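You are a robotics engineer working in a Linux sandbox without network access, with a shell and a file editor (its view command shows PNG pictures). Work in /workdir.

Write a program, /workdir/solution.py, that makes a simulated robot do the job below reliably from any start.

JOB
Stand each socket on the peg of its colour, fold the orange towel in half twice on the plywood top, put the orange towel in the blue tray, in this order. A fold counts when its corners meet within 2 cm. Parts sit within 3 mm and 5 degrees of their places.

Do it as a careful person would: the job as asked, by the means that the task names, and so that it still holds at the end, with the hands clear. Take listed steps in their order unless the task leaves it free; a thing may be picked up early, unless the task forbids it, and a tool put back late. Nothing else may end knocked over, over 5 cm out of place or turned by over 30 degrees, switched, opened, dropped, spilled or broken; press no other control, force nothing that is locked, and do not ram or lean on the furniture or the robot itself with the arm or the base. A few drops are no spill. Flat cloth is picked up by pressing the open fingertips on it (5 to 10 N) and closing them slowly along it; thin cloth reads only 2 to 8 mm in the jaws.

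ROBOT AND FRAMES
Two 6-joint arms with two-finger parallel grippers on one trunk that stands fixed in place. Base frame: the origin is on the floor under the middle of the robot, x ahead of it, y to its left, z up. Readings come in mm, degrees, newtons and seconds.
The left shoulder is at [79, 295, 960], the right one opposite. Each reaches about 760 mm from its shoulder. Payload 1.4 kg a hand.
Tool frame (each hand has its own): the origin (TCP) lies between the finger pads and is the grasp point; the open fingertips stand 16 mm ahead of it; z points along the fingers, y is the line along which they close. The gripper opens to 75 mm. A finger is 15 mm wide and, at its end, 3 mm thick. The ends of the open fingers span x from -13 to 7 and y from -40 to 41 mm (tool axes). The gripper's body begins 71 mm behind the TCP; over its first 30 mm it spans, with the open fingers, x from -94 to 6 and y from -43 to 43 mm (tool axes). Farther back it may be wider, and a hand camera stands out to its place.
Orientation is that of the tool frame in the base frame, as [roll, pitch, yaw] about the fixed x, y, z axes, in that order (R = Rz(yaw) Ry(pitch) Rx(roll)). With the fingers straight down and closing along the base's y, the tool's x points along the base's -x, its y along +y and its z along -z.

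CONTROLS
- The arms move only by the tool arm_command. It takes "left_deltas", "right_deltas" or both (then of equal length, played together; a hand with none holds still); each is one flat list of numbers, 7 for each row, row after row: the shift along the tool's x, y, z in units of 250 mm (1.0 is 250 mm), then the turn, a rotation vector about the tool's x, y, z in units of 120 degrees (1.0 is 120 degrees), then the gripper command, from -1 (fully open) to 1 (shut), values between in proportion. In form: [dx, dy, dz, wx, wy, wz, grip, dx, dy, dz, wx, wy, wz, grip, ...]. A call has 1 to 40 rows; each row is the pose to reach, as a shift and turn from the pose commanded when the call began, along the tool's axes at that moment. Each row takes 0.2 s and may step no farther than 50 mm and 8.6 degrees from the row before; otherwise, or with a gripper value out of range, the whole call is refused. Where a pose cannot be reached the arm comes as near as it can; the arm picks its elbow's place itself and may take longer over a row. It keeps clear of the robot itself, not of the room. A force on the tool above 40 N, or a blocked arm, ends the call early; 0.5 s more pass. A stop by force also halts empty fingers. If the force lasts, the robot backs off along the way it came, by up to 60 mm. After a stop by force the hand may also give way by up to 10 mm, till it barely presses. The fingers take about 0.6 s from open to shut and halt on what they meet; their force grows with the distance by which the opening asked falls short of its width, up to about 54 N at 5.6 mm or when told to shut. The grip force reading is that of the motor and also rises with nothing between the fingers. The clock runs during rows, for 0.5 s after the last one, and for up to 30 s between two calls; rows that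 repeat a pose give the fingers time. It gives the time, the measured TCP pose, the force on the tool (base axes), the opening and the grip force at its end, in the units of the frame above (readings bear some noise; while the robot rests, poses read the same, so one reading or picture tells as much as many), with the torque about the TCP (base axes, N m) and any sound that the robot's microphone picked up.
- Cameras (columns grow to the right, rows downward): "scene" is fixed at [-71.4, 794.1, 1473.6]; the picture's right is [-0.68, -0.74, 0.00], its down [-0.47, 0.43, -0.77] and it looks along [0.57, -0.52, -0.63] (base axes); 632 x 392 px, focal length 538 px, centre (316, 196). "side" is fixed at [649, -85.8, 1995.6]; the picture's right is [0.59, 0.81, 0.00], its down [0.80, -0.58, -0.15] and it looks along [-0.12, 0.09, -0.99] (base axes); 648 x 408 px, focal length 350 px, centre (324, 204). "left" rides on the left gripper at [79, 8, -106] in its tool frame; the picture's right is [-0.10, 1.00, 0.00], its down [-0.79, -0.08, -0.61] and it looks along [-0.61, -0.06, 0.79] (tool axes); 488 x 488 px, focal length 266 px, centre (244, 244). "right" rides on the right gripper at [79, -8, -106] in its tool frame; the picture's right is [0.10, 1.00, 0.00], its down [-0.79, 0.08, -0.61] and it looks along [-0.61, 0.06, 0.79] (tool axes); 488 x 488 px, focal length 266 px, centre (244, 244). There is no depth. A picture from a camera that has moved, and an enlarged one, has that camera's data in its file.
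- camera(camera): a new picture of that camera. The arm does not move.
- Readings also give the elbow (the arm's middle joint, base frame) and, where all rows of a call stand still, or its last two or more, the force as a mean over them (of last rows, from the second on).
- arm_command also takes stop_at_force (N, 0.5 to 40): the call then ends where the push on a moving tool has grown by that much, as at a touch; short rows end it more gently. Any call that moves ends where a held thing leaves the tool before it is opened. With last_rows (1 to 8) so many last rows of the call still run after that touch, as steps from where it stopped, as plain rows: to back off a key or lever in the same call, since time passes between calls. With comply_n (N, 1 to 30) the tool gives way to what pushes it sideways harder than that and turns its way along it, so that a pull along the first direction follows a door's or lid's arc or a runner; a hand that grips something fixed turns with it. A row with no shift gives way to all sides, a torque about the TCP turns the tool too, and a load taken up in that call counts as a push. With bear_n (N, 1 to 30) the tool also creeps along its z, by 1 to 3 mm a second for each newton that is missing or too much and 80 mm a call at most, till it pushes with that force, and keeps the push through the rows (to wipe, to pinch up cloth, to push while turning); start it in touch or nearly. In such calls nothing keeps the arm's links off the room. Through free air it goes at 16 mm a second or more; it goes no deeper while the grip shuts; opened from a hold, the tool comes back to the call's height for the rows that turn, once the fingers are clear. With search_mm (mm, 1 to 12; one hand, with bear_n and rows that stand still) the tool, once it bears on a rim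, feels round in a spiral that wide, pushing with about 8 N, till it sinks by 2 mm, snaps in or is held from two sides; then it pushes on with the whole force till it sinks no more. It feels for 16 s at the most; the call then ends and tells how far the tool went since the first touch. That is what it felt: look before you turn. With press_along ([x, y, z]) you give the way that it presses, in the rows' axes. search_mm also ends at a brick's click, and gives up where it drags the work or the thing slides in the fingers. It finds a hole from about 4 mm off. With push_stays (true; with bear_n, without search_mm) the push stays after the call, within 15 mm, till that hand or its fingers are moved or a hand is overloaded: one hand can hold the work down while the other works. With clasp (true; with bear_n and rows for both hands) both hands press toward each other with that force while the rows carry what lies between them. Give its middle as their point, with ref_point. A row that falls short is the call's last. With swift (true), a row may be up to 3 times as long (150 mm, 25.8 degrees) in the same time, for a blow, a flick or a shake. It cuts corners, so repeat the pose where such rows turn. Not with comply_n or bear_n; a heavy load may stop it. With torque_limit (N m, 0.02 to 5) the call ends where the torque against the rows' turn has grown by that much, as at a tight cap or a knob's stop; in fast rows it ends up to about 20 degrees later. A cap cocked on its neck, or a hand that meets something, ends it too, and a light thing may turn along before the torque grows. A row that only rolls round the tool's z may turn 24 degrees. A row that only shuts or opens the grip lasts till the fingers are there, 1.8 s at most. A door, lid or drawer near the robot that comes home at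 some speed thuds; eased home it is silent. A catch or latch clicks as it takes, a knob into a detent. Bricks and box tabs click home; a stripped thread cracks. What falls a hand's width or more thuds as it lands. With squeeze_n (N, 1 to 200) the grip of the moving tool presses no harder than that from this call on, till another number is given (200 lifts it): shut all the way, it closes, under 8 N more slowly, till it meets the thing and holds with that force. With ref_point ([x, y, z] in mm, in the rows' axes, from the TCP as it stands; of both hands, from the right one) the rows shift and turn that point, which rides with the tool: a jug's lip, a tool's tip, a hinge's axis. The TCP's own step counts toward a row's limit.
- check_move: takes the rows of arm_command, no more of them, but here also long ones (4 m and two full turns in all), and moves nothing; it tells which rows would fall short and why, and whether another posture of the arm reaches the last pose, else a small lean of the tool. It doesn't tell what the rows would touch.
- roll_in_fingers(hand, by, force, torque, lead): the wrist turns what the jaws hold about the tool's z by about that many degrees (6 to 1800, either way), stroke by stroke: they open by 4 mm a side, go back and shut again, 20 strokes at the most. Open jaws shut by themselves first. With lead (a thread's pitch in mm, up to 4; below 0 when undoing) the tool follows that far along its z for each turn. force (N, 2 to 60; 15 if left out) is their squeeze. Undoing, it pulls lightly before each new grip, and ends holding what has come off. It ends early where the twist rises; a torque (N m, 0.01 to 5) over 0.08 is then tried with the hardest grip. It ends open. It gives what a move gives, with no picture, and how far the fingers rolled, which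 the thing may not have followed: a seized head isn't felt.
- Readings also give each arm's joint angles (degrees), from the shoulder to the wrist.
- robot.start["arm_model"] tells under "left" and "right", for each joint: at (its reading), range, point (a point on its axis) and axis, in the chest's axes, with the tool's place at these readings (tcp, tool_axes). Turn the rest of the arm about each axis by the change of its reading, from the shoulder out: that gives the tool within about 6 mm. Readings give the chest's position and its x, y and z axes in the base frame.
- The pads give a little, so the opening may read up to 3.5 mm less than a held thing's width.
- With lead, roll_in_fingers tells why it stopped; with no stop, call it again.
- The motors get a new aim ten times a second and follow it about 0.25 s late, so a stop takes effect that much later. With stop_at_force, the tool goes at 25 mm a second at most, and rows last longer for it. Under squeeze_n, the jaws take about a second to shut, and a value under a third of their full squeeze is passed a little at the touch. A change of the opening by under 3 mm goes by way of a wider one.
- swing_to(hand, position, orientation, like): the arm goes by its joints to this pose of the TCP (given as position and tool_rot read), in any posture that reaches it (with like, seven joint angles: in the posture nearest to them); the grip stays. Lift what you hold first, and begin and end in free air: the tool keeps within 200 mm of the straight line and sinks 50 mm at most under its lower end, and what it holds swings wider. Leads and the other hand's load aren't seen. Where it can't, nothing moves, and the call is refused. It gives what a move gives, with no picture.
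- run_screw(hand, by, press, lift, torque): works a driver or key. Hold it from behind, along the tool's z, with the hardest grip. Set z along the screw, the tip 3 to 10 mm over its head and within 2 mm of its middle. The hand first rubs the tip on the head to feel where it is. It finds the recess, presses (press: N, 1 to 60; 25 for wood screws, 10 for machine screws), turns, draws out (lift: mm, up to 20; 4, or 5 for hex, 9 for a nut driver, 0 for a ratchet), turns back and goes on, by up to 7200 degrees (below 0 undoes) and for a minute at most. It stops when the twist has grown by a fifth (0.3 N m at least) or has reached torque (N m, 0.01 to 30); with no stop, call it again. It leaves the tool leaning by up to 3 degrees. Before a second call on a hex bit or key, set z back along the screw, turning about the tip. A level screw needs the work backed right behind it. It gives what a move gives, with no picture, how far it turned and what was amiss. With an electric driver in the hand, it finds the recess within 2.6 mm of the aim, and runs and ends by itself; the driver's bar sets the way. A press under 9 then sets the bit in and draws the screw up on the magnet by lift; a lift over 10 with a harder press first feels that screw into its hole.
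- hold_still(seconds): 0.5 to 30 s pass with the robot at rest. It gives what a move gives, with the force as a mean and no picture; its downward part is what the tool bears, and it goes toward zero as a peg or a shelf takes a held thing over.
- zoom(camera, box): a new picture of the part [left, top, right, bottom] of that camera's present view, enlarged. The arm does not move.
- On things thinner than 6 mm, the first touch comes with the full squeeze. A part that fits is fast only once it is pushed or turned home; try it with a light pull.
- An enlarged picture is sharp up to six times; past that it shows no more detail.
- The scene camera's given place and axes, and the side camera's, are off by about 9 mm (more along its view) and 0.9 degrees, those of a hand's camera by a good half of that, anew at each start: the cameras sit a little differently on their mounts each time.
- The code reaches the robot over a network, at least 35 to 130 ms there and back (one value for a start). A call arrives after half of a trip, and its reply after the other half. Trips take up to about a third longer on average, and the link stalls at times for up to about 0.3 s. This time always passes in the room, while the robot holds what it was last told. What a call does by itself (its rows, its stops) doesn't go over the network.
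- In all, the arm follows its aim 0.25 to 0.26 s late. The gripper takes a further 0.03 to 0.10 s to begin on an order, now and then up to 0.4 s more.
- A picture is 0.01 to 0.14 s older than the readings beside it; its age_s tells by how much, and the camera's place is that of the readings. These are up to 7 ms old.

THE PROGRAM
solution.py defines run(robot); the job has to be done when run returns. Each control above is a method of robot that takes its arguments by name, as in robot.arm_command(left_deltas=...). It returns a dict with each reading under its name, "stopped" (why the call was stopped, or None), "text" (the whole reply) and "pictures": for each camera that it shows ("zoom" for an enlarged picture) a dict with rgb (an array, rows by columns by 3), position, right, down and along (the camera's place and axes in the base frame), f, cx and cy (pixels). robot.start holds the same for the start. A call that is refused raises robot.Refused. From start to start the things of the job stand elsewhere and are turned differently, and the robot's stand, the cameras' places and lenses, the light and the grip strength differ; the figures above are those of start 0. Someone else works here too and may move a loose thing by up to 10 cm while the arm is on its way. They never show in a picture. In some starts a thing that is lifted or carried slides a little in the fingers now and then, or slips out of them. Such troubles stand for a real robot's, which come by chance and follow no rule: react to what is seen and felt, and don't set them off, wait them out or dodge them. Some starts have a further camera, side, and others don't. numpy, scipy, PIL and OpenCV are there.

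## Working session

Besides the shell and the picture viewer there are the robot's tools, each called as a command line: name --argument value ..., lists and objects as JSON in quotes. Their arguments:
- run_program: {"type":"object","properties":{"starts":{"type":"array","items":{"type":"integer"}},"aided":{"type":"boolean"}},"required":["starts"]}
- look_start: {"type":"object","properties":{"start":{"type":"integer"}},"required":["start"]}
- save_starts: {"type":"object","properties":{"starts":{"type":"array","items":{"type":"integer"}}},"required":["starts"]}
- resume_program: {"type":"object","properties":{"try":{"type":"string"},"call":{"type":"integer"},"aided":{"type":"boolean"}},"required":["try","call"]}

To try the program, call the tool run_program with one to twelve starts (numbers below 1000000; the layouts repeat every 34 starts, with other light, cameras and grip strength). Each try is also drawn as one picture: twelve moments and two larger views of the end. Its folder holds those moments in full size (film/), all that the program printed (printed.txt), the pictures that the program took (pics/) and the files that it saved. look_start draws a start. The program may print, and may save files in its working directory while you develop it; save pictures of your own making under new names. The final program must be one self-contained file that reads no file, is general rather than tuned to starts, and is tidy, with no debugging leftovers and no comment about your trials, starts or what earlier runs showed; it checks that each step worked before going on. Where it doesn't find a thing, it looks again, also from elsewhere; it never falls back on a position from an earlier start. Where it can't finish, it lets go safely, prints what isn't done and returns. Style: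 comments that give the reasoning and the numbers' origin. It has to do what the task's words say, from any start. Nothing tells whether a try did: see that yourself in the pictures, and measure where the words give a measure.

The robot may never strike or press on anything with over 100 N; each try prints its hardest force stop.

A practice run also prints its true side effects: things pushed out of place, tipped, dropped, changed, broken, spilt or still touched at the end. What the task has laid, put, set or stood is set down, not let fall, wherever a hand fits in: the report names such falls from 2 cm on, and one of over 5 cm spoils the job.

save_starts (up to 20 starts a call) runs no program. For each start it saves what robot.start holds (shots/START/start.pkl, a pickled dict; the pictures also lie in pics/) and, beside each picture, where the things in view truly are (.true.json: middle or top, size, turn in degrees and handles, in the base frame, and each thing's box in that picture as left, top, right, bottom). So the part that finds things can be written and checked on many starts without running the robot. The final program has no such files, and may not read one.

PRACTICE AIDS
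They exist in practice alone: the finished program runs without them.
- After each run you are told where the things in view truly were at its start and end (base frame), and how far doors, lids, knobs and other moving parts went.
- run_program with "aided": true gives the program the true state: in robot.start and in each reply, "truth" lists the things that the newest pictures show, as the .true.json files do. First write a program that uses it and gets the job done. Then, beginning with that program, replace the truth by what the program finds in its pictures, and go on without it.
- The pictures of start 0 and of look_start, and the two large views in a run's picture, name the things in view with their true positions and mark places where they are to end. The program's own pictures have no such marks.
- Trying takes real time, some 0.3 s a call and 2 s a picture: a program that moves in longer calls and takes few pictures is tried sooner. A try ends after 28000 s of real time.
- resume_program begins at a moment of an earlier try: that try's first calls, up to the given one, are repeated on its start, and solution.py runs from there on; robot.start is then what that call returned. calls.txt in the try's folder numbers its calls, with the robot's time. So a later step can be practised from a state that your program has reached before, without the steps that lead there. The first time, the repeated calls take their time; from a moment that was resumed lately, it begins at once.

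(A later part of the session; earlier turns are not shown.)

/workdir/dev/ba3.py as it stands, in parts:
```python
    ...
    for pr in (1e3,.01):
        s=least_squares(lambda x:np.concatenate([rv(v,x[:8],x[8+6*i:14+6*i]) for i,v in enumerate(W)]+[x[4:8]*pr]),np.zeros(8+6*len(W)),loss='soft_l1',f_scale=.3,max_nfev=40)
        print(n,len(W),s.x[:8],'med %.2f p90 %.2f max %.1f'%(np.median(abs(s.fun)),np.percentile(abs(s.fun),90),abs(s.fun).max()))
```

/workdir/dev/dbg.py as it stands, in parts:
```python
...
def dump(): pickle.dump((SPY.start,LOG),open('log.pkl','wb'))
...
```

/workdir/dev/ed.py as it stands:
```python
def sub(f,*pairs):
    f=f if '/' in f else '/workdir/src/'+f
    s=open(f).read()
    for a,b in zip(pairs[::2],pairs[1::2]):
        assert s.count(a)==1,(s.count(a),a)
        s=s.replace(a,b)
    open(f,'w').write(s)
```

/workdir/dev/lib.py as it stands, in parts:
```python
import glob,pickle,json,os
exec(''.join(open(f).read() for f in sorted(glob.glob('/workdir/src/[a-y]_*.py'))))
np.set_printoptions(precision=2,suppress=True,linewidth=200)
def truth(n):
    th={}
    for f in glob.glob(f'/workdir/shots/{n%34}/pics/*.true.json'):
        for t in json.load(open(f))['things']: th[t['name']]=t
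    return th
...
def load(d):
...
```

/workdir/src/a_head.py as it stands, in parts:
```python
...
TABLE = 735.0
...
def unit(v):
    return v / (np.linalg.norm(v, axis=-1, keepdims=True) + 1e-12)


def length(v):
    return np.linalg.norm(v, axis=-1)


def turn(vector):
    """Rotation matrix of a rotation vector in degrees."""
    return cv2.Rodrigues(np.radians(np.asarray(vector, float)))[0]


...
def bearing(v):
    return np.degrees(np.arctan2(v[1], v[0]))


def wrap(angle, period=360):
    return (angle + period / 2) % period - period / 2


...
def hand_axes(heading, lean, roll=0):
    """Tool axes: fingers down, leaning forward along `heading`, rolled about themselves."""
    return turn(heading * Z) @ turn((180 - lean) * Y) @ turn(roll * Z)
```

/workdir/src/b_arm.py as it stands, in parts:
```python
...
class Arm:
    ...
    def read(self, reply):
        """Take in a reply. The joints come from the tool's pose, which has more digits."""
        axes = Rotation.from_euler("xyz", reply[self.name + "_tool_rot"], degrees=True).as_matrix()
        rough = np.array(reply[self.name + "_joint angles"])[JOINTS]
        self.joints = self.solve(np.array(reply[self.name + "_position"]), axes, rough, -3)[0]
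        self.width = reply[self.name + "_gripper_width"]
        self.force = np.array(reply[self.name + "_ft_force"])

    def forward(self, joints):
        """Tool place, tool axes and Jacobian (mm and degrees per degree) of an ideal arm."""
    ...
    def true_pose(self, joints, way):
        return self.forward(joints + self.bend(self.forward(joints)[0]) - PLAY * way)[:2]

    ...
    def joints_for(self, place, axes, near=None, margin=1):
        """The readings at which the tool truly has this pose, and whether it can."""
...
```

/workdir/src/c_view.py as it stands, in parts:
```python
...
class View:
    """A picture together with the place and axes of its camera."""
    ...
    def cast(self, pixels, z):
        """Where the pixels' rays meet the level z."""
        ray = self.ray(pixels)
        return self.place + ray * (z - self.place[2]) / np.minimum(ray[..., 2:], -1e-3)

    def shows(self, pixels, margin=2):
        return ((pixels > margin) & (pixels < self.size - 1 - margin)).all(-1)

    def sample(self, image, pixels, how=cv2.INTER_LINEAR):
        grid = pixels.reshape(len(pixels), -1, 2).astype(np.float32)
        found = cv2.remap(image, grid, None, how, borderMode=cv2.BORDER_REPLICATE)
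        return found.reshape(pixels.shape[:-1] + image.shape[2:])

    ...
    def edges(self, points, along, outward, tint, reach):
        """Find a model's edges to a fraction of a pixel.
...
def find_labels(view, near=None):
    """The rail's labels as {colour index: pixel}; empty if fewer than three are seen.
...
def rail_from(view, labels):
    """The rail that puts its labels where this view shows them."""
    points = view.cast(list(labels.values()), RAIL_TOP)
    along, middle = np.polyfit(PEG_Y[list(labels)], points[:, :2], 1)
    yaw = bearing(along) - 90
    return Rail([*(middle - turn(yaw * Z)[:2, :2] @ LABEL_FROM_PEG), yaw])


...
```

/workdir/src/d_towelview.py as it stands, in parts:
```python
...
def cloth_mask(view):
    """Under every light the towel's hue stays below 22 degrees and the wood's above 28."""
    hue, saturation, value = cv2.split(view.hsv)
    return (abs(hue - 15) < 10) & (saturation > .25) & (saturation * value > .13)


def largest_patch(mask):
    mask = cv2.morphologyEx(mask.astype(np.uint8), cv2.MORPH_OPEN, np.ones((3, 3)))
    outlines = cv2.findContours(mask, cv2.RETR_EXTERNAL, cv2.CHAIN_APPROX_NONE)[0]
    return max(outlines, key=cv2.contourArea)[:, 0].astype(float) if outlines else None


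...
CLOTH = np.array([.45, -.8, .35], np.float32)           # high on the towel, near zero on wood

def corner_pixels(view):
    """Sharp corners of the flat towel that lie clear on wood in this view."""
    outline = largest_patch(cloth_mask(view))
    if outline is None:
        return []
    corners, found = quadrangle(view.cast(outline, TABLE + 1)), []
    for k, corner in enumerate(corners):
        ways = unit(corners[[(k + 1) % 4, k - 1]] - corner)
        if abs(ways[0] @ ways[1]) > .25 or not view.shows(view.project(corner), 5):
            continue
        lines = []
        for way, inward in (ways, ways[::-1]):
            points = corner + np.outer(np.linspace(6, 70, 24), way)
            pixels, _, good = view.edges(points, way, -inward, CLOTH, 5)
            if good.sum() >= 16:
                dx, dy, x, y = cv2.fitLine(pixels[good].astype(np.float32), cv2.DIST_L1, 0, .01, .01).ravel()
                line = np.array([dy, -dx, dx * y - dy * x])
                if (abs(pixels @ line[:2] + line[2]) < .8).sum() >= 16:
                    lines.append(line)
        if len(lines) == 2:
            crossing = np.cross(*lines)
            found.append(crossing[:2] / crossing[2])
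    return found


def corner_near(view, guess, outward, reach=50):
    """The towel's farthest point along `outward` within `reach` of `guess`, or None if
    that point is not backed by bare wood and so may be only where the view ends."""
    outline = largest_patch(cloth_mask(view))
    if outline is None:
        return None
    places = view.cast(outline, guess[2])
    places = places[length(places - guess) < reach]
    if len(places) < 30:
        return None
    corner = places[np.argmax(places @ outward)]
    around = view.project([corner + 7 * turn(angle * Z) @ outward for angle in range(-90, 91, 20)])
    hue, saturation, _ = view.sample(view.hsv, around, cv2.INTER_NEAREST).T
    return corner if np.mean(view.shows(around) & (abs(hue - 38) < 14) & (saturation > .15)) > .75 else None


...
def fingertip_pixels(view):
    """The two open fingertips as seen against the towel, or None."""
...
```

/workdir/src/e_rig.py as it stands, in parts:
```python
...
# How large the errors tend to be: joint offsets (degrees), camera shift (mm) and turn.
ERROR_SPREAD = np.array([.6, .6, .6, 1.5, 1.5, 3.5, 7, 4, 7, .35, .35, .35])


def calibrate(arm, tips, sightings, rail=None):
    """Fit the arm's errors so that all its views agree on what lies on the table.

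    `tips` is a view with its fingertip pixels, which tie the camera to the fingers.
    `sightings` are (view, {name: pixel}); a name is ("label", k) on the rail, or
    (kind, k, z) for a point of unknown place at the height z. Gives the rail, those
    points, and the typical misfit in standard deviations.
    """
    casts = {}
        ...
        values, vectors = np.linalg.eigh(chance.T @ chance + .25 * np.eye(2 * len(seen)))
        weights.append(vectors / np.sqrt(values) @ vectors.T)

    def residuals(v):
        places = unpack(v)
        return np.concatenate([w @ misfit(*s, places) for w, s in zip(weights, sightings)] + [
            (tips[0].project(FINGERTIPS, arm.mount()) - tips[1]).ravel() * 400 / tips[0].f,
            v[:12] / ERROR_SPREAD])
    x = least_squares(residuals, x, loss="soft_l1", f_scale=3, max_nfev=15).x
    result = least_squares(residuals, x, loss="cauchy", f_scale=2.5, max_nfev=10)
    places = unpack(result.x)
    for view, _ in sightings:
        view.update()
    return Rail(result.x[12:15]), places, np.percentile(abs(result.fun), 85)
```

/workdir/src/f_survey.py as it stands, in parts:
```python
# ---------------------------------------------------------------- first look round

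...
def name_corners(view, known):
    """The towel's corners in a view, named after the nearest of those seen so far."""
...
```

View /workdir/view/a.png

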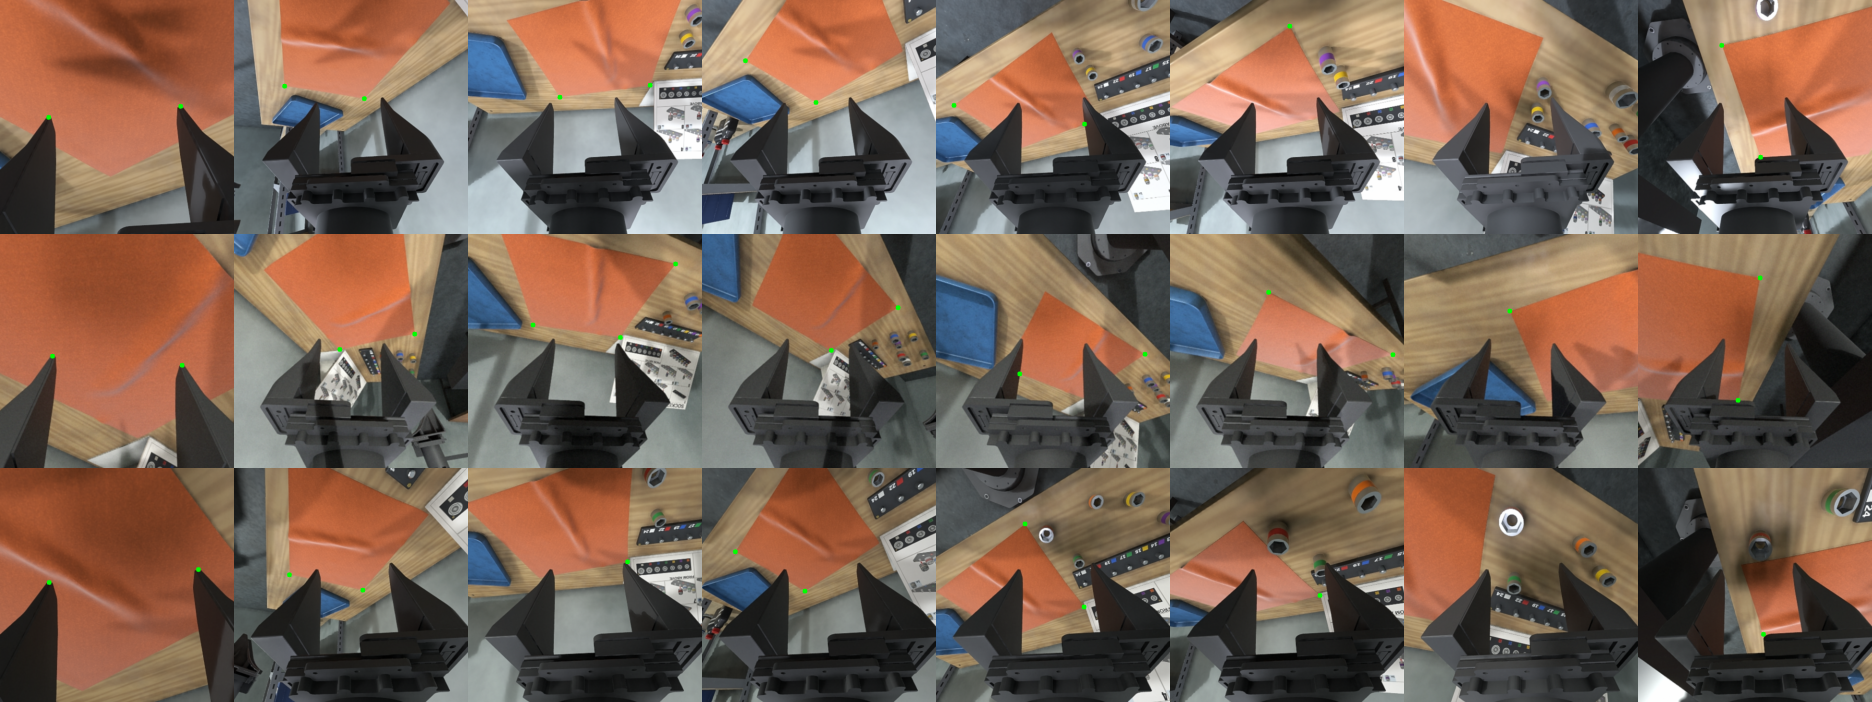

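```bash
cd /workdir && cat > /tmp/ed1.py <<'E'
exec(open('/workdir/dev/ed.py').read())
s=open('/workdir/src/d_towelview.py').read()
a=s.index('def corner_pixels'); b=s.index('def corner_near')
s=s[:a]+'''def corner_pixels(view):
    """Corners of the flat towel: where two straight edges with wood outside meet squarely."""
    outline = largest_patch(cloth_mask(view))
    if outline is None:
        return []
    polygon = cv2.approxPolyDP(outline.astype(np.float32), 3, True)[:, 0]
    corners, wood, found = view.cast(polygon, TABLE + 1), wood_mask(view).astype(np.float32), []
    for k, corner in enumerate(corners):
        sides = corners[[(k + 1) % len(corners), k - 1]] - corner
        ways = unit(sides)
        if abs(ways[0] @ ways[1]) > .35 or length(sides).min() < 25:
            continue
        lines = []
        for side, way, inward in zip(sides, ways, ways[::-1]):
            points = corner + np.outer(np.linspace(5, min(70, length(side) - 3), 24), way)
            pixels, normals, good = view.edges(points, way, -inward, CLOTH, 5)
            good &= view.sample(wood, pixels + 3.5 * normals) > .5
            if good.sum() >= 14:
                dx, dy, x, y = cv2.fitLine(pixels[good].astype(np.float32), cv2.DIST_L1, 0, .01, .01).ravel()
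                line = np.array([dy, -dx, dx * y - dy * x])
                if (abs(pixels[good] @ line[:2] + line[2]) < .8).sum() >= 13:
                    lines.append(line)
        if len(lines) == 2:
            crossing = np.cross(*lines)
            found.append(crossing[:2] / crossing[2])
    return found


'''+s[b:]
open('/workdir/src/d_towelview.py','w').write(s)
sub('d_towelview.py','''def largest_patch''','''def wood_mask(view):
    hue, saturation, value = cv2.split(view.hsv)
    return (abs(hue - 40) < 15) & (saturation > .15) & (saturation * value > .04)


def largest_patch''','''    hue, saturation, _ = view.sample(view.hsv, around, cv2.INTER_NEAREST).T
    return corner if np.mean(view.shows(around) & (abs(hue - 38) < 14) & (saturation > .15)) > .75 else None
''','''    bare = view.sample(wood_mask(view).astype(np.float32), around) * view.shows(around)
    return corner if bare.mean() > .75 else None
''')
E
python3 /tmp/ed1.py; cat > dev/c3.py <<'E'
exec(open('/workdir/dev/lib.py').read())
import time
ims=[]
for d in sorted(glob.glob('runs/00[789]*')):
  d=d[5:]; start,arms,VV=load(d); C=np.array(truth(int(d.split('start')[1]))['orange towel']['own_corners'])
  for name,arm in arms.items():
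    V=[v for v in VV if v.arm is arm][:8]
    if not V: continue
    arm.errors=np.zeros(12); tips=V[0],fingertip_pixels(V[0]); known=[]
    S=[(v,name_corners(v,known)) for v in V[1:]]
    t=time.time(); _,pl,m=calibrate(arm,tips,[s for s in S if s[1]]); P=np.array([p for k,p in pl.items() if k[0]=='corner'])
    ang=np.mean([wrap(bearing(p-arm.base)-bearing(C[length(C-p).argmin()]-arm.base)) for p in P]); P=(P-arm.base)@turn(ang*Z)+arm.base
    print(d,name[0],[len(s[1]) for s in S],arm.errors.round(1)[1:].tolist(),'%.2f j1 %.1f'%(m,ang),[(p-C[length(C-p).argmin()])[:2].round().astype(int).tolist() for p in P],'%.1fs'%(time.time()-t))
E
python3 dev/c3.py
```

```text
007_start18 l [3, 3, 3, 3, 3, 2, 1] [0.2, 0.3, 1.7, -1.2, -1.0, -2.2, 2.4, -3.7, -0.2, -0.2, -0.2] 0.70 j1 -0.9 [[-3, 1], [-6, 8], [-11, 8], [-8, 1]] 0.5s
007_start18 r [3, 3, 2, 2, 1, 1, 1] [0.2, -0.0, -1.4, 1.5, -4.0, 11.2, -1.2, -8.5, -0.0, 0.1, 0.2] 0.99 j1 -1.4 [[-2, 0], [-2, 1], [2, -1], [2, 1]] 0.5s
007_start22 l [3, 2, 3, 3, 2, 2, 0] [0.2, 0.2, 2.9, 1.1, -1.1, 4.7, -2.2, -4.1, -0.2, -0.2, 0.1] 0.78 j1 -0.4 [[-5, 5], [-7, 11], [-11, 11], [-10, 4]] 0.4s
007_start22 r [2, 3, 3, 1, 2, 1, 2] [-0.1, -0.0, -0.5, 0.9, 0.0, -4.4, -2.7, 1.2, 0.1, 0.3, -0.1] 0.53 j1 -0.6 [[1, 3], [2, 2], [1, 0], [0, -1]] 0.5s
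007_start3 l [3, 0, 3, 3, 2, 0, 0] [0.1, 0.1, 1.6, -0.3, 2.0, -8.0, -3.2, 2.3, 0.1, 0.4, 0.1] 0.62 j1 -0.8 [[-2, -1], [-1, 2], [-5, 6], [-4, 1]] 0.4s
007_start3 r [2, 2, 2, 3, 1, 2, 1] [0.0, 0.0, -1.4, 0.3, -2.7, -8.1, 1.5, 1.9, 0.1, -0.1, 0.0] 0.70 j1 -0.6 [[0, 4], [2, 0], [2, 2], [4, 0]] 0.5s
008_start14 r [2, 2, 2, 2, 3, 1, 2] [-0.2, 0.1, -0.9, 0.9, 1.3, 1.6, 2.6, -5.7, -0.1, -0.2, -0.1] 0.60 j1 -0.5 [[2, 1], [3, 2], [0, -1], [2, 1]] 0.5s
008_start16 r [2, 3, 2, 3, 2, 1, 2] [-0.2, -0.1, -0.2, 0.3, 7.1, 10.3, 1.0, -5.8, 0.4, -0.1, -0.3] 0.71 j1 0.2 [[2, -1], [5, 5], [2, 3], [9, 5]] 0.5s
008_start22 r [3, 3, 3, 1, 1, 1, 2] [0.0, 0.0, -0.5, 0.8, -0.2, -4.4, -2.4, 1.4, 0.2, 0.2, -0.1] 0.45 j1 -0.5 [[-2, -1], [-1, 1], [1, 1], [0, 0]] 0.4s
008_start24 r [2, 4, 3, 2, 2, 1, 1] [0.0, 0.4, 2.2, 1.4, -2.4, 2.4, -3.5, -5.5, -0.0, -0.0, 0.1] 0.67 j1 -0.5 [[-15, -5], [-11, -5], [-13, -5], [-17, -5]] 0.5s
008_start28 r [2, 3, 2, 2, 3, 1, 1] [0.1, 0.4, 1.5, 2.3, -0.2, 4.3, 0.3, -6.3, -0.1, 0.2, -0.1] 0.67 j1 -1.0 [[-9, -3], [-6, 0], [-10, -1], [-11, -4]] 0.5s
008_start7 r [2, 3, 3, 3, 3, 2, 1] [-0.2, 0.1, -1.4, 1.1, 3.4, -15.1, -2.3, 11.1, -0.3, -0.2, 0.1] 0.70 j1 -0.2 [[3, 1], [5, 2], [4, 1], [1, 1]] 0.6s
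009_start10 l [3, 3, 3, 3, 4, 2, 1] [-0.0, -0.1, 2.9, 1.5, -1.8, 10.8, -3.0, 2.7, 0.0, 0.3, 0.1] 1.15 j1 -0.2 [[-5, 2], [-3, 5], [-7, 11], [-9, 4], [145, -124]] 0.6s
009_start10 r [3, 3, 3, 2, 1, 1, 2] [-0.0, 0.0, -1.4, -0.4, 0.3, -1.0, 0.6, 3.6, -0.1, 0.3, 0.0] 0.45 j1 -0.1 [[1, 1], [2, 3], [5, 2], [4, 2]] 0.5s
009_start17 l [2, 3, 2, 2, 1, 1, 1] [0.1, 0.1, -0.1, 0.5, 0.5, 0.6, 5.0, 2.7, -0.1, -0.3, -0.0] 0.52 j1 0.2 [[-3, 2], [-5, 2], [0, 0], [-1, 0]] 0.4s
009_start17 r [3, 2, 3, 2, 1, 1, 1] [0.2, 0.2, 1.7, -0.7, -1.4, -1.2, -0.9, 8.1, -0.0, -0.1, -0.2] 0.64 j1 0.5 [[-10, -7], [-5, -5], [-4, -1], [-10, -2]] 0.5s
009_start18 l [3, 3, 3, 3, 2, 2, 2] [0.1, 0.3, 1.7, -1.5, -0.9, -2.2, 1.8, -3.2, -0.3, -0.3, -0.2] 1.09 j1 -1.3 [[0, -1], [-2, 6], [-11, 7], [-7, -1]] 0.6s
009_start18 r [3, 1, 3, 2, 1, 1, 1] [0.1, 0.1, -1.4, 1.3, -4.2, 11.1, -1.6, -8.5, -0.2, 0.2, 0.1] 0.89 j1 -1.2 [[-2, 0], [-3, 1], [1, 0], [2, 0]] 0.5s
009_start22 l [3, 1, 3, 2, 2, 2, 0] [0.2, 0.1, 3.1, 1.0, -1.0, 4.7, -2.0, -3.8, -0.1, -0.2, 0.2] 0.75 j1 -0.6 [[-5, 4], [-8, 13], [-13, 11], [-11, 5]] 0.4s
009_start22 r [2, 3, 3, 1, 2, 1, 2] [0.1, 0.0, -0.6, 0.9, -0.1, -4.2, -2.6, 1.3, 0.1, 0.2, -0.1] 0.45 j1 -0.6 [[-1, 1], [1, 0], [0, 0], [-2, 0]] 0.5s
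009_start24 l [3, 3, 3, 2, 3, 2, 1] [0.4, 0.2, 2.4, -0.0, 0.4, 1.2, -3.0, -1.1, 0.1, 0.2, 0.0] 0.78 j1 -0.6 [[-1, 2], [-4, 9], [-12, 8], [-9, 2]] 0.6s
009_start24 r [2, 4, 3, 2, 2, 1, 1] [0.8, 0.4, 1.2, 1.7, -2.6, 2.0, -4.5, -5.1, -0.4, 0.0, 0.0] 1.17 j1 -0.8 [[-17, -7], [-8, -8], [-10, -3], [-16, -1]] 0.7s
009_start32 l [2, 3, 3, 3, 3, 2, 2] [-0.1, 0.1, -1.1, -1.2, -0.1, -3.7, -3.2, -0.0, -0.1, -0.0, 0.1] 0.77 j1 -0.1 [[1, -1], [0, -2], [0, 0], [2, -1]] 0.6s
009_start32 r [3, 2, 3, 2, 1, 1, 1] [-0.1, -0.1, -3.2, 0.5, -0.8, -5.5, -5.9, -10.8, 0.2, 0.2, -0.1] 0.49 j1 -0.7 [[10, 6], [5, 8], [8, 2], [12, 3]] 0.6s
009_start4 l [1, 3, 1, 2, 2, 2, 1] [-0.2, -0.2, -3.1, 0.2, -0.1, 2.2, 2.3, -10.6, -0.0, 0.1, -0.1] 0.41 j1 0.6 [[8, -8], [8, -4], [11, -6], [13, -4]] 0.5s
009_start7 l [3, 3, 2, 4, 4, 2, 1] [0.1, 0.1, 0.7, -0.7, 1.1, 6.8, -6.7, 2.3, -0.2, 0.0, 0.3] 0.94 j1 -0.6 [[1, -2], [1, 1], [-2, 3], [-1, -1]] 0.5s
009_start7 r [2, 3, 2, 3, 2, 2, 1] [-0.3, 0.0, -1.2, 1.2, 3.3, -15.1, -2.1, 11.1, -0.2, -0.2, 0.1] 0.74 j1 -0.2 [[3, 2], [4, 2], [5, 0], [2, 0]] 0.7s
```

```bash
cd /workdir && cat > dev/c4.py <<'E'
src=''.join(open(f).read() for f in sorted(__import__('glob').glob('/workdir/src/[a-y]_*.py')))
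exec(open('/workdir/dev/lib.py').read())
a=src.index('def calibrate('); b=src.index('# ---------------------------------------------------------------- first look')
exec(src[a:b].replace('v[:12] / ERROR_SPREAD]','v[:12] / ERROR_SPREAD]+[(p-C[length(C-p).argmin()])[:2]/.7 for k,p in places.items() if k[0]=="corner"]').replace('max_nfev=15','max_nfev=40'))
ERROR_SPREAD[:6]=3
for d in sorted(glob.glob('runs/00[789]*'),key=lambda s:s[9:]):
  d=d[5:]; start,arms,VV=load(d); C=np.array(truth(int(d.split('start')[1]))['orange towel']['own_corners'])
  for name,arm in arms.items():
    V=[v for v in VV if v.arm is arm][:8]
    if not V: continue
    arm.errors=np.zeros(12); tips=V[0],fingertip_pixels(V[0]); known=[]
    S=[(v,name_corners(v,known)) for v in V[1:]]
    _,pl,m=calibrate(arm,tips,[s for s in S if s[1]])
    E=[]
    for p in ([300,200,980],[350,200,760],[500,200,760]):
        p=np.array(p)*[1,arm.side,1]; q=arm.joints_for(p,hand_axes(0,0))[0]; E.append((p-arm.forward(q)[0]).round().astype(int).tolist())
    print(d,name[0],arm.errors.round(1).tolist(),'%.2f'%m,E)
E
python3 dev/c4.py
```

```text
009_start10 l [0.1, 2.4, -2.9, 3.1, 1.5, -2.3, 11.0, -2.6, 3.4, 0.2, 0.1, 0.2] 1.14 [[1, 6, 3], [1, 5, -2], [-4, 6, -7]]
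009_start10 r [0.2, -1.2, 1.5, -1.9, -0.1, 0.3, -1.3, 0.5, 3.4, -0.2, 0.4, 0.0] 0.80 [[0, 2, -1], [1, 2, 2], [3, 3, 2]]
008_start14 r [0.5, -0.8, 0.8, -1.1, 1.0, 1.2, 1.3, 2.4, -5.6, -0.2, -0.1, -0.1] 0.57 [[1, 1, 0], [2, 1, 2], [2, 3, 2]]
008_start16 r [-0.2, -0.6, 0.6, -0.3, 0.5, 6.6, 10.4, 0.5, -5.7, 0.2, -0.2, -0.3] 0.85 [[-1, 3, 1], [0, 3, 2], [0, 2, 1]]
009_start17 l [0.2, 0.0, 0.2, -0.5, 0.6, 0.2, 0.7, 5.2, 2.9, -0.0, -0.3, -0.0] 0.85 [[1, 0, -1], [1, 0, -1], [0, 0, -2]]
009_start17 r [-0.6, 1.7, -1.9, 2.0, -0.6, -2.1, -1.1, -1.3, 8.0, -0.1, -0.1, -0.3] 0.97 [[1, -2, 2], [0, -3, -2], [-3, -5, -5]]
009_start18 l [-1.2, 1.4, -1.1, 1.7, -1.4, -2.1, -2.0, 2.6, -3.0, -0.1, -0.4, -0.1] 1.17 [[-1, 4, 1], [-2, 5, -2], [-5, 8, -6]]
009_start18 r [1.4, -0.6, 0.7, -1.6, 1.5, -3.9, 10.8, -1.4, -8.7, -0.1, 0.3, 0.2] 0.93 [[2, 0, -1], [3, 1, 0], [3, 4, 0]]
007_start18 l [-1.1, 1.5, -1.2, 1.6, -1.1, -2.0, -2.0, 3.0, -3.5, 0.0, -0.3, -0.1] 1.15 [[0, 3, 0], [-2, 5, -3], [-4, 8, -7]]
007_start18 r [1.5, -0.4, 0.4, -1.3, 1.7, -3.8, 11.1, -1.3, -8.8, -0.0, 0.2, 0.2] 1.10 [[2, 0, 0], [3, 1, 0], [3, 5, 0]]
007_start22 l [-0.4, 2.4, -2.6, 3.3, 1.2, -1.8, 4.9, -2.0, -3.5, -0.1, -0.4, 0.1] 0.98 [[0, 7, 2], [-1, 7, -3], [-6, 9, -8]]
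007_start22 r [0.6, -0.3, 0.3, -0.6, 1.0, -0.0, -4.6, -2.9, 1.2, 0.0, 0.3, -0.1] 0.73 [[1, 0, 0], [2, 1, 1], [1, 2, 0]]
008_start22 r [0.6, -0.2, 0.2, -0.7, 0.9, -0.1, -4.5, -2.4, 1.3, 0.2, 0.3, -0.1] 0.69 [[1, 1, 0], [2, 1, 0], [1, 2, -1]]
009_start22 l [-0.4, 2.6, -3.2, 3.8, 1.2, -1.8, 5.0, -2.0, -3.3, -0.1, -0.4, 0.2] 1.06 [[0, 7, 4], [1, 7, -2], [-6, 10, -7]]
009_start22 r [0.7, -0.1, 0.2, -0.6, 1.0, -0.0, -4.3, -2.6, 1.2, 0.1, 0.2, -0.1] 0.60 [[1, 1, 0], [2, 1, 0], [1, 3, -1]]
009_start24 l [-0.9, 1.9, -1.8, 2.6, 0.1, -0.9, 1.2, -2.3, -0.9, 0.4, 0.2, 0.1] 0.92 [[-1, 5, 1], [-2, 7, -3], [-6, 9, -7]]
009_start24 r [0.9, 2.2, -2.0, 1.9, 1.7, -2.3, 2.6, -4.3, -6.0, -0.3, 0.0, 0.0] 1.30 [[1, -2, 0], [-1, -2, -5], [-5, -1, -9]]
008_start24 r [0.5, 2.3, -2.6, 2.8, 1.5, -2.5, 2.8, -3.5, -5.0, -0.0, -0.3, 0.0] 1.32 [[1, -4, 2], [0, -3, -3], [-5, -3, -8]]
008_start28 r [1.0, 1.7, -1.8, 1.9, 2.4, -0.5, 4.5, 0.2, -6.1, -0.2, 0.2, -0.2] 0.93 [[1, -3, 1], [0, -2, -3], [-4, 0, -6]]
007_start3 l [-0.6, 1.4, -1.3, 1.8, -0.2, 1.7, -7.8, -3.3, 2.6, 0.1, 0.2, 0.0] 0.62 [[-1, 1, 1], [-1, 2, -2], [-4, 4, -5]]
007_start3 r [0.6, -0.7, 1.1, -1.8, 0.3, -2.3, -7.8, 1.4, 1.8, 0.1, -0.2, -0.0] 0.84 [[2, 0, -2], [2, 1, 0], [3, 2, -1]]
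009_start32 l [-0.2, -0.7, 0.9, -1.4, -1.1, -0.1, -3.8, -3.2, 0.0, -0.1, -0.0, 0.1] 0.88 [[1, -3, 0], [2, -3, 1], [3, -2, 0]]
009_start32 r [0.8, -2.3, 2.4, -3.3, 0.5, -0.2, -6.0, -5.5, -10.4, 0.3, 0.2, -0.1] 1.25 [[2, 3, -1], [4, 4, 4], [7, 6, 5]]
009_start4 l [0.7, -2.5, 2.7, -3.2, 0.3, 0.6, 2.0, 2.0, -10.8, -0.1, 0.2, -0.2] 0.89 [[0, -3, -1], [2, -4, 4], [6, -6, 6]]
008_start7 r [0.3, -1.4, 1.5, -1.8, 1.3, 3.4, -15.3, -2.3, 11.1, -0.3, -0.1, 0.1] 0.76 [[1, 0, 0], [2, 1, 2], [4, 2, 3]]
009_start7 l [-0.6, 0.3, 0.0, 0.6, -0.7, 0.7, 6.9, -6.4, 2.6, -0.1, -0.0, 0.3] 0.97 [[-2, 1, 0], [-3, 2, 0], [-3, 3, -2]]
009_start7 r [0.3, -1.3, 1.4, -1.7, 1.3, 3.5, -15.3, -2.0, 11.2, -0.2, -0.1, 0.1] 0.83 [[1, 1, 0], [3, 1, 2], [4, 2, 3]]
```

```bash
cd /workdir && cat > /tmp/ed1.py <<'E'
exec(open('/workdir/dev/ed.py').read())
sub('e_rig.py','[.6, .6, .6, 1.5, 1.5, 3.5, 7, 4, 7, .35, .35, .35]','[1.5, 3, 3, 3, 2, 3.5, 7, 4, 7, .35, .35, .35]',
'''            v[:12] / ERROR_SPREAD])''','''            (arm.true_pose(arm.zero, 0)[0] - arm.tcp) / 1.5, v[:12] / ERROR_SPREAD])''')
E
python3 /tmp/ed1.py; sed -i 's/; P=(P-arm.base)@turn(ang\*Z)+arm.base//' dev/c3.py; python3 dev/c3.py; cat > /tmp/a.py <<'E'
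exec(open('/workdir/dev/lib.py').read())
for n in range(0,34,4):
    s=pickle.load(open(f'shots/{n}/start.pkl','rb')); print(s['left_position'],s['right_position'],s['chest position'],s['chest axes'][0])
E
python3 /tmp/a.py
```

```text
007_start18 l [3, 3, 3, 3, 3, 2, 1] [1.7, -1.2, 1.8, -1.3, -1.2, -1.7, 2.5, -3.8, -0.1, -0.3, -0.2] 0.77 j1 -0.3 [[-2, -2], [-7, 3], [-9, 1], [-4, -3]] 0.6s
007_start18 r [3, 3, 2, 2, 1, 1, 1] [-0.5, 0.6, -1.4, 1.6, -3.9, 11.1, -1.1, -8.6, 0.0, 0.2, 0.2] 1.00 j1 -0.3 [[-2, -5], [0, -3], [3, -3], [0, -2]] 0.6s
007_start22 l [3, 2, 3, 3, 2, 2, 0] [2.7, -2.5, 3.2, 1.0, -1.3, 5.5, -2.2, -3.9, -0.2, -0.5, 0.1] 0.99 j1 -1.3 [[-13, -4], [-16, -8], [-11, -9], [-7, -6]] 0.5s
007_start22 r [2, 3, 3, 1, 2, 1, 2] [-0.4, 0.4, -0.6, 1.0, 0.1, -4.6, -2.7, 1.3, 0.1, 0.3, -0.1] 0.50 j1 -0.2 [[1, 0], [2, 0], [-1, -1], [-1, -3]] 0.5s
007_start3 l [3, 0, 3, 3, 2, 0, 0] [2.1, -1.9, 1.9, -0.4, 1.9, -7.8, -3.3, 2.4, 0.1, 0.3, 0.0] 0.69 j1 -0.2 [[-1, -2], [-4, 0], [-3, -1], [1, -3]] 0.3s
007_start3 r [2, 2, 2, 3, 1, 2, 1] [-0.8, 1.1, -1.6, 0.3, -2.7, -8.2, 1.4, 1.9, 0.1, -0.0, 0.0] 0.69 j1 -0.2 [[-2, 1], [0, -2], [-1, -2], [1, -3]] 0.6s
008_start14 r [2, 2, 2, 2, 3, 1, 2] [-0.9, 1.1, -1.1, 0.9, 1.4, 1.2, 2.6, -5.6, -0.1, -0.1, -0.0] 0.46 j1 -0.2 [[0, -3], [2, -1], [-4, -5], [-2, -1]] 0.6s
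008_start16 r [2, 3, 2, 3, 2, 1, 2] [-1.0, 1.1, -0.5, 0.4, 7.2, 10.1, 1.0, -5.7, 0.3, -0.1, -0.2] 0.83 j1 -0.2 [[-3, -5], [3, 2], [-2, 0], [6, -1]] 0.6s
008_start22 r [3, 3, 3, 1, 1, 1, 2] [-0.3, 0.4, -0.6, 0.8, -0.1, -4.5, -2.4, 1.4, 0.2, 0.3, -0.1] 0.45 j1 -0.1 [[-3, -3], [-1, 0], [1, 0], [-1, -1]] 0.5s
008_start24 r [2, 4, 3, 2, 2, 1, 1] [0.6, -0.3, 2.4, 1.4, -2.4, 2.6, -3.6, -5.6, -0.0, -0.1, 0.1] 0.74 j1 -1.0 [[-6, -14], [-3, -9], [-10, -10], [-14, -16]] 0.9s
008_start28 r [2, 3, 2, 2, 3, 1, 1] [1.4, -1.4, 1.9, 2.3, -0.5, 4.7, 0.2, -6.5, -0.2, 0.2, -0.2] 0.89 j1 0.3 [[-5, 3], [-3, 2], [-3, 1], [-3, 1]] 0.6s
008_start7 r [2, 3, 3, 3, 3, 2, 1] [-1.3, 1.5, -1.8, 1.2, 3.6, -15.4, -2.1, 11.4, -0.3, -0.1, 0.1] 0.73 j1 -0.0 [[0, -1], [1, 1], [-1, 1], [-4, -1]] 0.7s
009_start10 l [3, 3, 3, 3, 4, 2, 1] [2.0, -2.0, 3.1, 1.4, -1.7, 11.6, -3.0, 3.2, 0.0, -0.1, 0.1] 1.26 j1 -1.1 [[-11, -2], [-14, -4], [-12, -5], [-8, -4], [119, -125]] 0.7s
009_start10 r [3, 3, 3, 2, 1, 1, 2] [-1.2, 1.6, -1.8, -0.2, 0.5, -1.4, 0.6, 3.6, -0.2, 0.4, 0.1] 0.56 j1 -0.3 [[-2, -5], [3, -2], [4, 0], [0, -1]] 0.6s
009_start17 l [2, 3, 2, 2, 1, 1, 1] [0.1, 0.1, -0.1, 0.5, 0.5, 0.6, 5.0, 2.7, -0.1, -0.3, -0.0] 0.47 j1 -0.1 [[-4, 1], [-5, 2], [-1, 0], [-1, -1]] 0.5s
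009_start17 r [3, 2, 3, 2, 1, 1, 1] [1.6, -1.7, 2.0, -0.8, -1.4, -0.8, -0.9, 7.9, 0.0, -0.2, -0.3] 0.86 j1 0.2 [[-5, -1], [0, 2], [1, 4], [-4, 2]] 0.6s
009_start18 l [3, 3, 3, 3, 2, 2, 2] [1.6, -1.3, 1.8, -1.6, -1.2, -1.5, 2.2, -3.6, -0.2, -0.4, -0.1] 1.13 j1 -0.4 [[0, -5], [-1, -2], [-6, -1], [-2, -4]] 0.6s
009_start18 r [3, 1, 3, 2, 1, 1, 1] [-0.6, 0.7, -1.5, 1.4, -4.2, 10.9, -1.5, -8.6, -0.2, 0.3, 0.2] 0.73 j1 -0.1 [[-3, -3], [-2, -1], [0, -1], [0, -2]] 0.5s
009_start22 l [3, 1, 3, 2, 2, 2, 0] [3.0, -2.8, 3.5, 1.0, -1.1, 5.9, -1.9, -3.4, -0.1, -0.7, 0.2] 1.08 j1 -1.3 [[-12, -4], [-18, -4], [-14, -9], [-8, -6]] 0.5s
009_start22 r [2, 3, 3, 1, 2, 1, 2] [-0.3, 0.4, -0.6, 0.9, -0.0, -4.4, -2.6, 1.4, 0.1, 0.2, -0.1] 0.45 j1 -0.1 [[-1, -1], [1, 0], [-1, -1], [-2, -2]] 0.5s
009_start24 l [3, 3, 3, 2, 3, 2, 1] [2.4, -2.5, 3.0, -0.1, 0.1, 1.6, -3.0, -0.9, 0.1, 0.1, 0.0] 0.97 j1 -0.7 [[-2, -8], [-3, -7], [-7, -5], [-4, -7]] 0.6s
009_start24 r [2, 4, 3, 2, 2, 1, 1] [2.4, -1.8, 1.9, 1.6, -3.0, 2.4, -4.8, -5.3, -0.5, -0.1, -0.1] 1.22 j1 0.4 [[-15, 0], [-6, -4], [-3, 0], [-10, 6]] 0.7s
009_start32 l [2, 3, 3, 3, 3, 2, 2] [-1.1, 1.2, -1.3, -1.2, -0.0, -4.0, -3.2, -0.1, -0.2, 0.1, 0.0] 0.82 j1 0.5 [[3, 2], [3, 5], [-1, 7], [0, 3]] 0.7s
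009_start32 r [3, 2, 3, 2, 1, 1, 1] [-1.6, 1.6, -3.4, 0.6, -0.9, -6.0, -5.8, -10.4, 0.2, 0.2, -0.1] 0.89 j1 -0.9 [[7, -7], [7, -4], [9, -4], [8, -4]] 0.8s
009_start4 l [1, 3, 1, 2, 2, 2, 1] [-2.3, 2.8, -3.3, 0.2, 0.5, 1.8, 2.0, -10.4, -0.2, 0.1, -0.1] 0.92 j1 0.6 [[-1, 9], [4, 6], [-3, 8], [2, 4]] 0.6s
009_start7 l [3, 3, 2, 4, 4, 2, 1] [0.7, -0.5, 0.7, -0.7, 1.1, 6.9, -6.7, 2.5, -0.2, -0.1, 0.3] 0.96 j1 -0.1 [[2, -2], [1, 0], [-2, 0], [0, -3]] 0.5s
009_start7 r [2, 3, 2, 3, 2, 2, 1] [-1.3, 1.4, -1.6, 1.2, 3.5, -15.4, -2.0, 11.4, -0.2, -0.2, 0.1] 0.74 j1 -0.0 [[-1, 0], [0, 1], [0, 0], [-3, -2]] 0.6s
[326.5, 222.2, 984.0] [274.5, -25.8, 959.2] [0.1, -0.0, 960.0] [1.0, -0.0002, 0.0]
[257.1, 589.4, 958.9] [272.8, -36.1, 985.3] [-0.0, 0.2, 960.0] [1.0, 0.0, 0.0]
[361.2, 294.0, 959.2] [322.7, -93.7, 959.9] [-0.1, 0.1, 959.9] [1.0, -0.0002, 0.0]
[254.6, 590.5, 959.4] [263.3, -51.0, 960.1] [0.1, 0.0, 959.7] [1.0, -0.0002, 0.0]
[194.2, 519.6, 993.0] [271.5, 2.3, 960.3] [-0.0, 0.2, 960.1] [1.0, -0.0002, 0.0]
[336.9, 211.3, 958.9] [324.6, -85.5, 959.8] [0.1, -0.2, 960.0] [1.0, -0.0002, 0.0]
[286.1, 571.1, 959.6] [268.1, -52.6, 959.8] [0.2, -0.1, 960.1] [1.0, -0.0002, 0.0]
[246.7, 485.3, 957.0] [267.2, -63.2, 959.8] [0.0, 0.2, 960.0] [1.0, 0.0, 0.0]
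[315.2, 239.1, 1005.2] [318.8, -81.5, 959.7] [0.1, 0.1, 960.0] [1.0, 0.0, 0.0]
```

```bash
cd /workdir && sed -i 's/^exec(src\[a:b\]/exec(src[a:b].replace("(arm.true_pose(arm.zero, 0)[0] - arm.tcp) \/ 1.5, ","")/' dev/c4.py && cat >> dev/c4.py <<'E'
    globals().setdefault('ALL',[]).append((d,name,arm,arm.errors.copy()))
pickle.dump([(d,n,e) for d,n,a,e in ALL],open('dev/offs.pkl','wb'))
for side in('left','right'):
    A=[a for a in ALL if a[1]==side]
    def res(q): return np.concatenate([a.forward(np.r_[0,q]+e[:6])[0]-a.forward(np.r_[0,q])[0] for _,_,a,e in A]+[(q-[20,90,60,90,0])/100])
    r=least_squares(res,[20,90,60,90,0],loss='soft_l1'); print('>>',side,r.x,np.std(r.fun[:-5].reshape(-1,3),0),A[0][2].forward(np.r_[0,r.x])[:2])
    E=np.array([a[3][:6] for a in A]); print('>>',np.linalg.lstsq(E[:,3:],E[:,:3],rcond=None)[0].T.tolist())
E
python3 dev/c4.py | grep -A3 '>>'
```

```text
>> left [-66.91 114.66  74.12  55.39 103.07] [0.87 1.57 1.06] (array([ 141.89,  170.23, 1182.78]), array([[-0.35, -0.62,  0.7 ],
       [-0.8 , -0.19, -0.57],
       [ 0.48, -0.76, -0.43]]))
>> [[-0.25968580121475454, 0.5095829105036711, 0.005840781183937337], [0.7190186220687261, -0.0899428515922683, -0.053032743501611884], [-0.7402012003162811, -0.16428262738846428, 0.07285756803723477]]
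>> right [-65.79 175.9   -0.89  71.65  49.29] [0.59 1.29 1.01] (array([ 289.52, -216.06,  940.38]), array([[-0.44,  0.06,  0.9 ],
       [ 0.72,  0.62,  0.31],
       [-0.54,  0.78, -0.31]]))
>> [[-0.14301553659209665, 0.4931130449253356, -0.10386987425997798], [0.7062632106986527, 0.16718914918904065, -0.09232277396154005], [-0.775375209280287, -0.1676681344843551, 0.08307012046194061]]
```

```bash
cd /workdir && cat dev/e3.py | head -50; cat dev/t2.py | head -40; cat > /tmp/a.py <<'E'
exec(open('/workdir/dev/lib.py').read())
import time
for n in range(34):
    s=pickle.load(open(f'shots/{n}/start.pkl','rb')); T=np.array(truth(n)['plywood top']['top'][:2]); o=[]
    for c in('scene','side'):
        if c in s['pictures']:
            v=View(s['pictures'][c]); l=find_labels(v); o.append((c,len(l),(rail_from(v,l).pose-[*(T+[-26,342]),0]).round().tolist() if l else None))
    print(n,np.round(s['pictures']['scene']['position']),o)
E
python3 /tmp/a.py
```

```text
def run(robot):
    b = Bot(robot); K = {h: Kin(robot.start, h) for h in ('left', 'right')}
    T = {t['name']: t for t in robot.start['truth']}
    tx, ty, _ = T['plywood top']['top']
    def go(h, p, a, grip=-1, z=None):
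        a = list(a)
        for _ in range(8):
            q, e = K[h].ik(np.array(p, float), tool(*a))
            if e < .1 and (q-K[h].rng[:, 0]).min() > 3 and (K[h].rng[:, 1]-q).min() > 3: break
            a[1] += 5
        else: print('skip', p, a); return
        b.move(h, p, tool(*a), grip=grip, tag=h)
        if z is not None:
            b.rec('cam', robot.camera(camera=h))
    rx, ry = tx-35, ty+340
    go('left', [300, 330, 980], (0, 20, 0), z=0)
    for p, a in [([-60,0,900],(0,15,0)),([-15,-80,840],(15,25,0)),([-15,80,830],(-20,25,0)),([-50,20,890],(0,10,45)),([-50,20,890],(0,10,-45)),([-140,-130,890],(25,25,0)),([-140,150,890],(-25,25,0)),([-130,0,870],(0,25,0))]:
        go('left', np.add(p, [rx, ry, 0]), a, z=0)
    cx, cy = tx-50, ty-15
    go('right', [280, -330, 980], (0, 20, 0))
    for h, s in (('left', 1), ('right', -1)):
        for p, a, g in [([-130,100*s,990],(-25*s,20,0),1),([-110,0,990],(0,25,0),1),([-40,130*s,970],(-60*s,15,0),1),([-60,60*s,860],(-30*s,25,0),-1),([70,110*s,850],(-10*s,35,0),-1),([-100,120*s,880],(-10*s,0,-70*s),1)]:
            go(h, np.add(p, [cx, cy, 0]), a, g, z=0)
        go(h, [300, 330*s, 980], (0, 20, 0), z=0)
    for c in robot.start['pictures']:
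        if c in ('scene', 'side'): b.rec('fixed', robot.camera(camera=c))
    b.save()
from lib import *
ims=[]
for d,ks in (('../runs/005_start1',(0,1,2,3)),('../runs/005_start16',(0,2)),('../runs/005_start9',(3,7))):
    V=oldviews(d)
    for k in ks:
        v=V[k]; im=bgr(v); sp=label_spots(v)
        for i,p in sp: dot(im,v.project(p),(255,255,255),2)
        print([(i,*np.round(p[:2]).astype(int).tolist()) for i,p in sp])
        ims.append(im[:300])
tile(ims,4)
0 [ -71.  794. 1474.] [('scene', 3, [0.0, -17.0, 1.0]), ('side', 0, None)]
1 [ 373. -848. 1468.] [('scene', 0, None), ('side', 7, [-1.0, 12.0, 0.0])]
2 [ 757.  807. 1559.] [('scene', 0, None), ('side', 0, None)]
3 [ 542.  751. 1661.] [('scene', 0, None), ('side', 0, None)]
4 [ 182.  650. 1735.] [('scene', 7, [6.0, -21.0, 0.0]), ('side', 7, [3.0, -2.0, 0.0])]
5 [  63.  819. 1478.] [('scene', 3, [2.0, 27.0, 0.0]), ('side', 6, [-3.0, -5.0, 0.0])]
6 [ 251.  572. 1778.] [('scene', 7, [2.0, 17.0, -0.0]), ('side', 7, [5.0, 2.0, 0.0])]
7 [-151.  699. 1968.] [('scene', 5, [-13.0, -1.0, -0.0]), ('side', 7, [-2.0, -7.0, -0.0])]
8 [-422. 1070. 2104.] [('scene', 4, [-32.0, 26.0, -1.0]), ('side', 0, None)]
9 [ -59.  917. 1429.] [('scene', 3, [-20.0, -5.0, -1.0]), ('side', 6, [9.0, -6.0, -0.0])]
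10 [ 462.  654. 1734.] [('scene', 0, None), ('side', 6, [1.0, -4.0, 0.0])]
11 [-161.  925. 1904.] [('scene', 7, [-8.0, 1.0, -1.0]), ('side', 0, None)]
12 [ 433.  982. 1505.] [('scene', 3, [33.0, -22.0, 0.0]), ('side', 7, [1.0, -3.0, -1.0])]
13 [ 617.  818. 1434.] [('scene', 6, [-0.0, -24.0, -1.0]), ('side', 3, [7.0, -8.0, -0.0])]
14 [ 278.  787. 1506.] [('scene', 7, [-4.0, -4.0, -0.0]), ('side', 0, None)]
15 [-175. 1381. 1816.] [('scene', 0, None), ('side', 0, None)]
16 [ 614.  898. 1474.] [('scene', 5, [10.0, 11.0, 1.0]), ('side', 0, None)]
17 [-374. 1405. 1872.] [('scene', 3, [-31.0, 21.0, 1.0]), ('side', 7, [10.0, -3.0, -1.0])]
18 [  43.  900. 1470.] [('scene', 6, [-1.0, -7.0, -0.0]), ('side', 5, [5.0, -4.0, -0.0])]
19 [ -69. 1195. 1592.] [('scene', 3, [13.0, -18.0, 1.0]), ('side', 0, None)]
20 [-320. 1913. 2068.] [('scene', 0, None), ('side', 0, None)]
21 [  30.  959. 1953.] [('scene', 7, [23.0, 2.0, 1.0]), ('side', 5, [8.0, -13.0, -0.0])]
22 [ 133.  690. 1656.] [('scene', 7, [14.0, 12.0, 1.0]), ('side', 0, None)]
23 [-422. 1439. 1864.] [('scene', 3, [-37.0, 30.0, -1.0]), ('side', 0, None)]
24 [ 542.  611. 1809.] [('scene', 0, None), ('side', 7, [8.0, -1.0, 0.0])]
25 [-582. 1245. 1976.] [('scene', 3, [11.0, 4.0, 1.0]), ('side', 7, [-11.0, -1.0, 0.0])]
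26 [ 543.  705. 1688.] [('scene', 0, None), ('side', 7, [-12.0, 3.0, -0.0])]
27 [ 771. 1118. 1623.] [('scene', 6, [19.0, -7.0, 1.0]), ('side', 7, [-0.0, -6.0, -0.0])]
28 [ 571.  875. 1965.] [('scene', 0, None), ('side', 0, None)]
29 [  90.  595. 1798.] [('scene', 4, [6.0, 4.0, 0.0]), ('side', 0, None)]
30 [ 463.  778. 1639.] [('scene', 0, None), ('side', 7, [-4.0, 4.0, 0.0])]
31 [ -87.  952. 1698.] [('scene', 0, None), ('side', 0, None)]
32 [  79. 1104. 1763.] [('scene', 4, [-4.0, 8.0, -0.0]), ('side', 0, None)]
33 [ 668.  852. 1599.] [('scene', 0, None), ('side', 0, None)]
```

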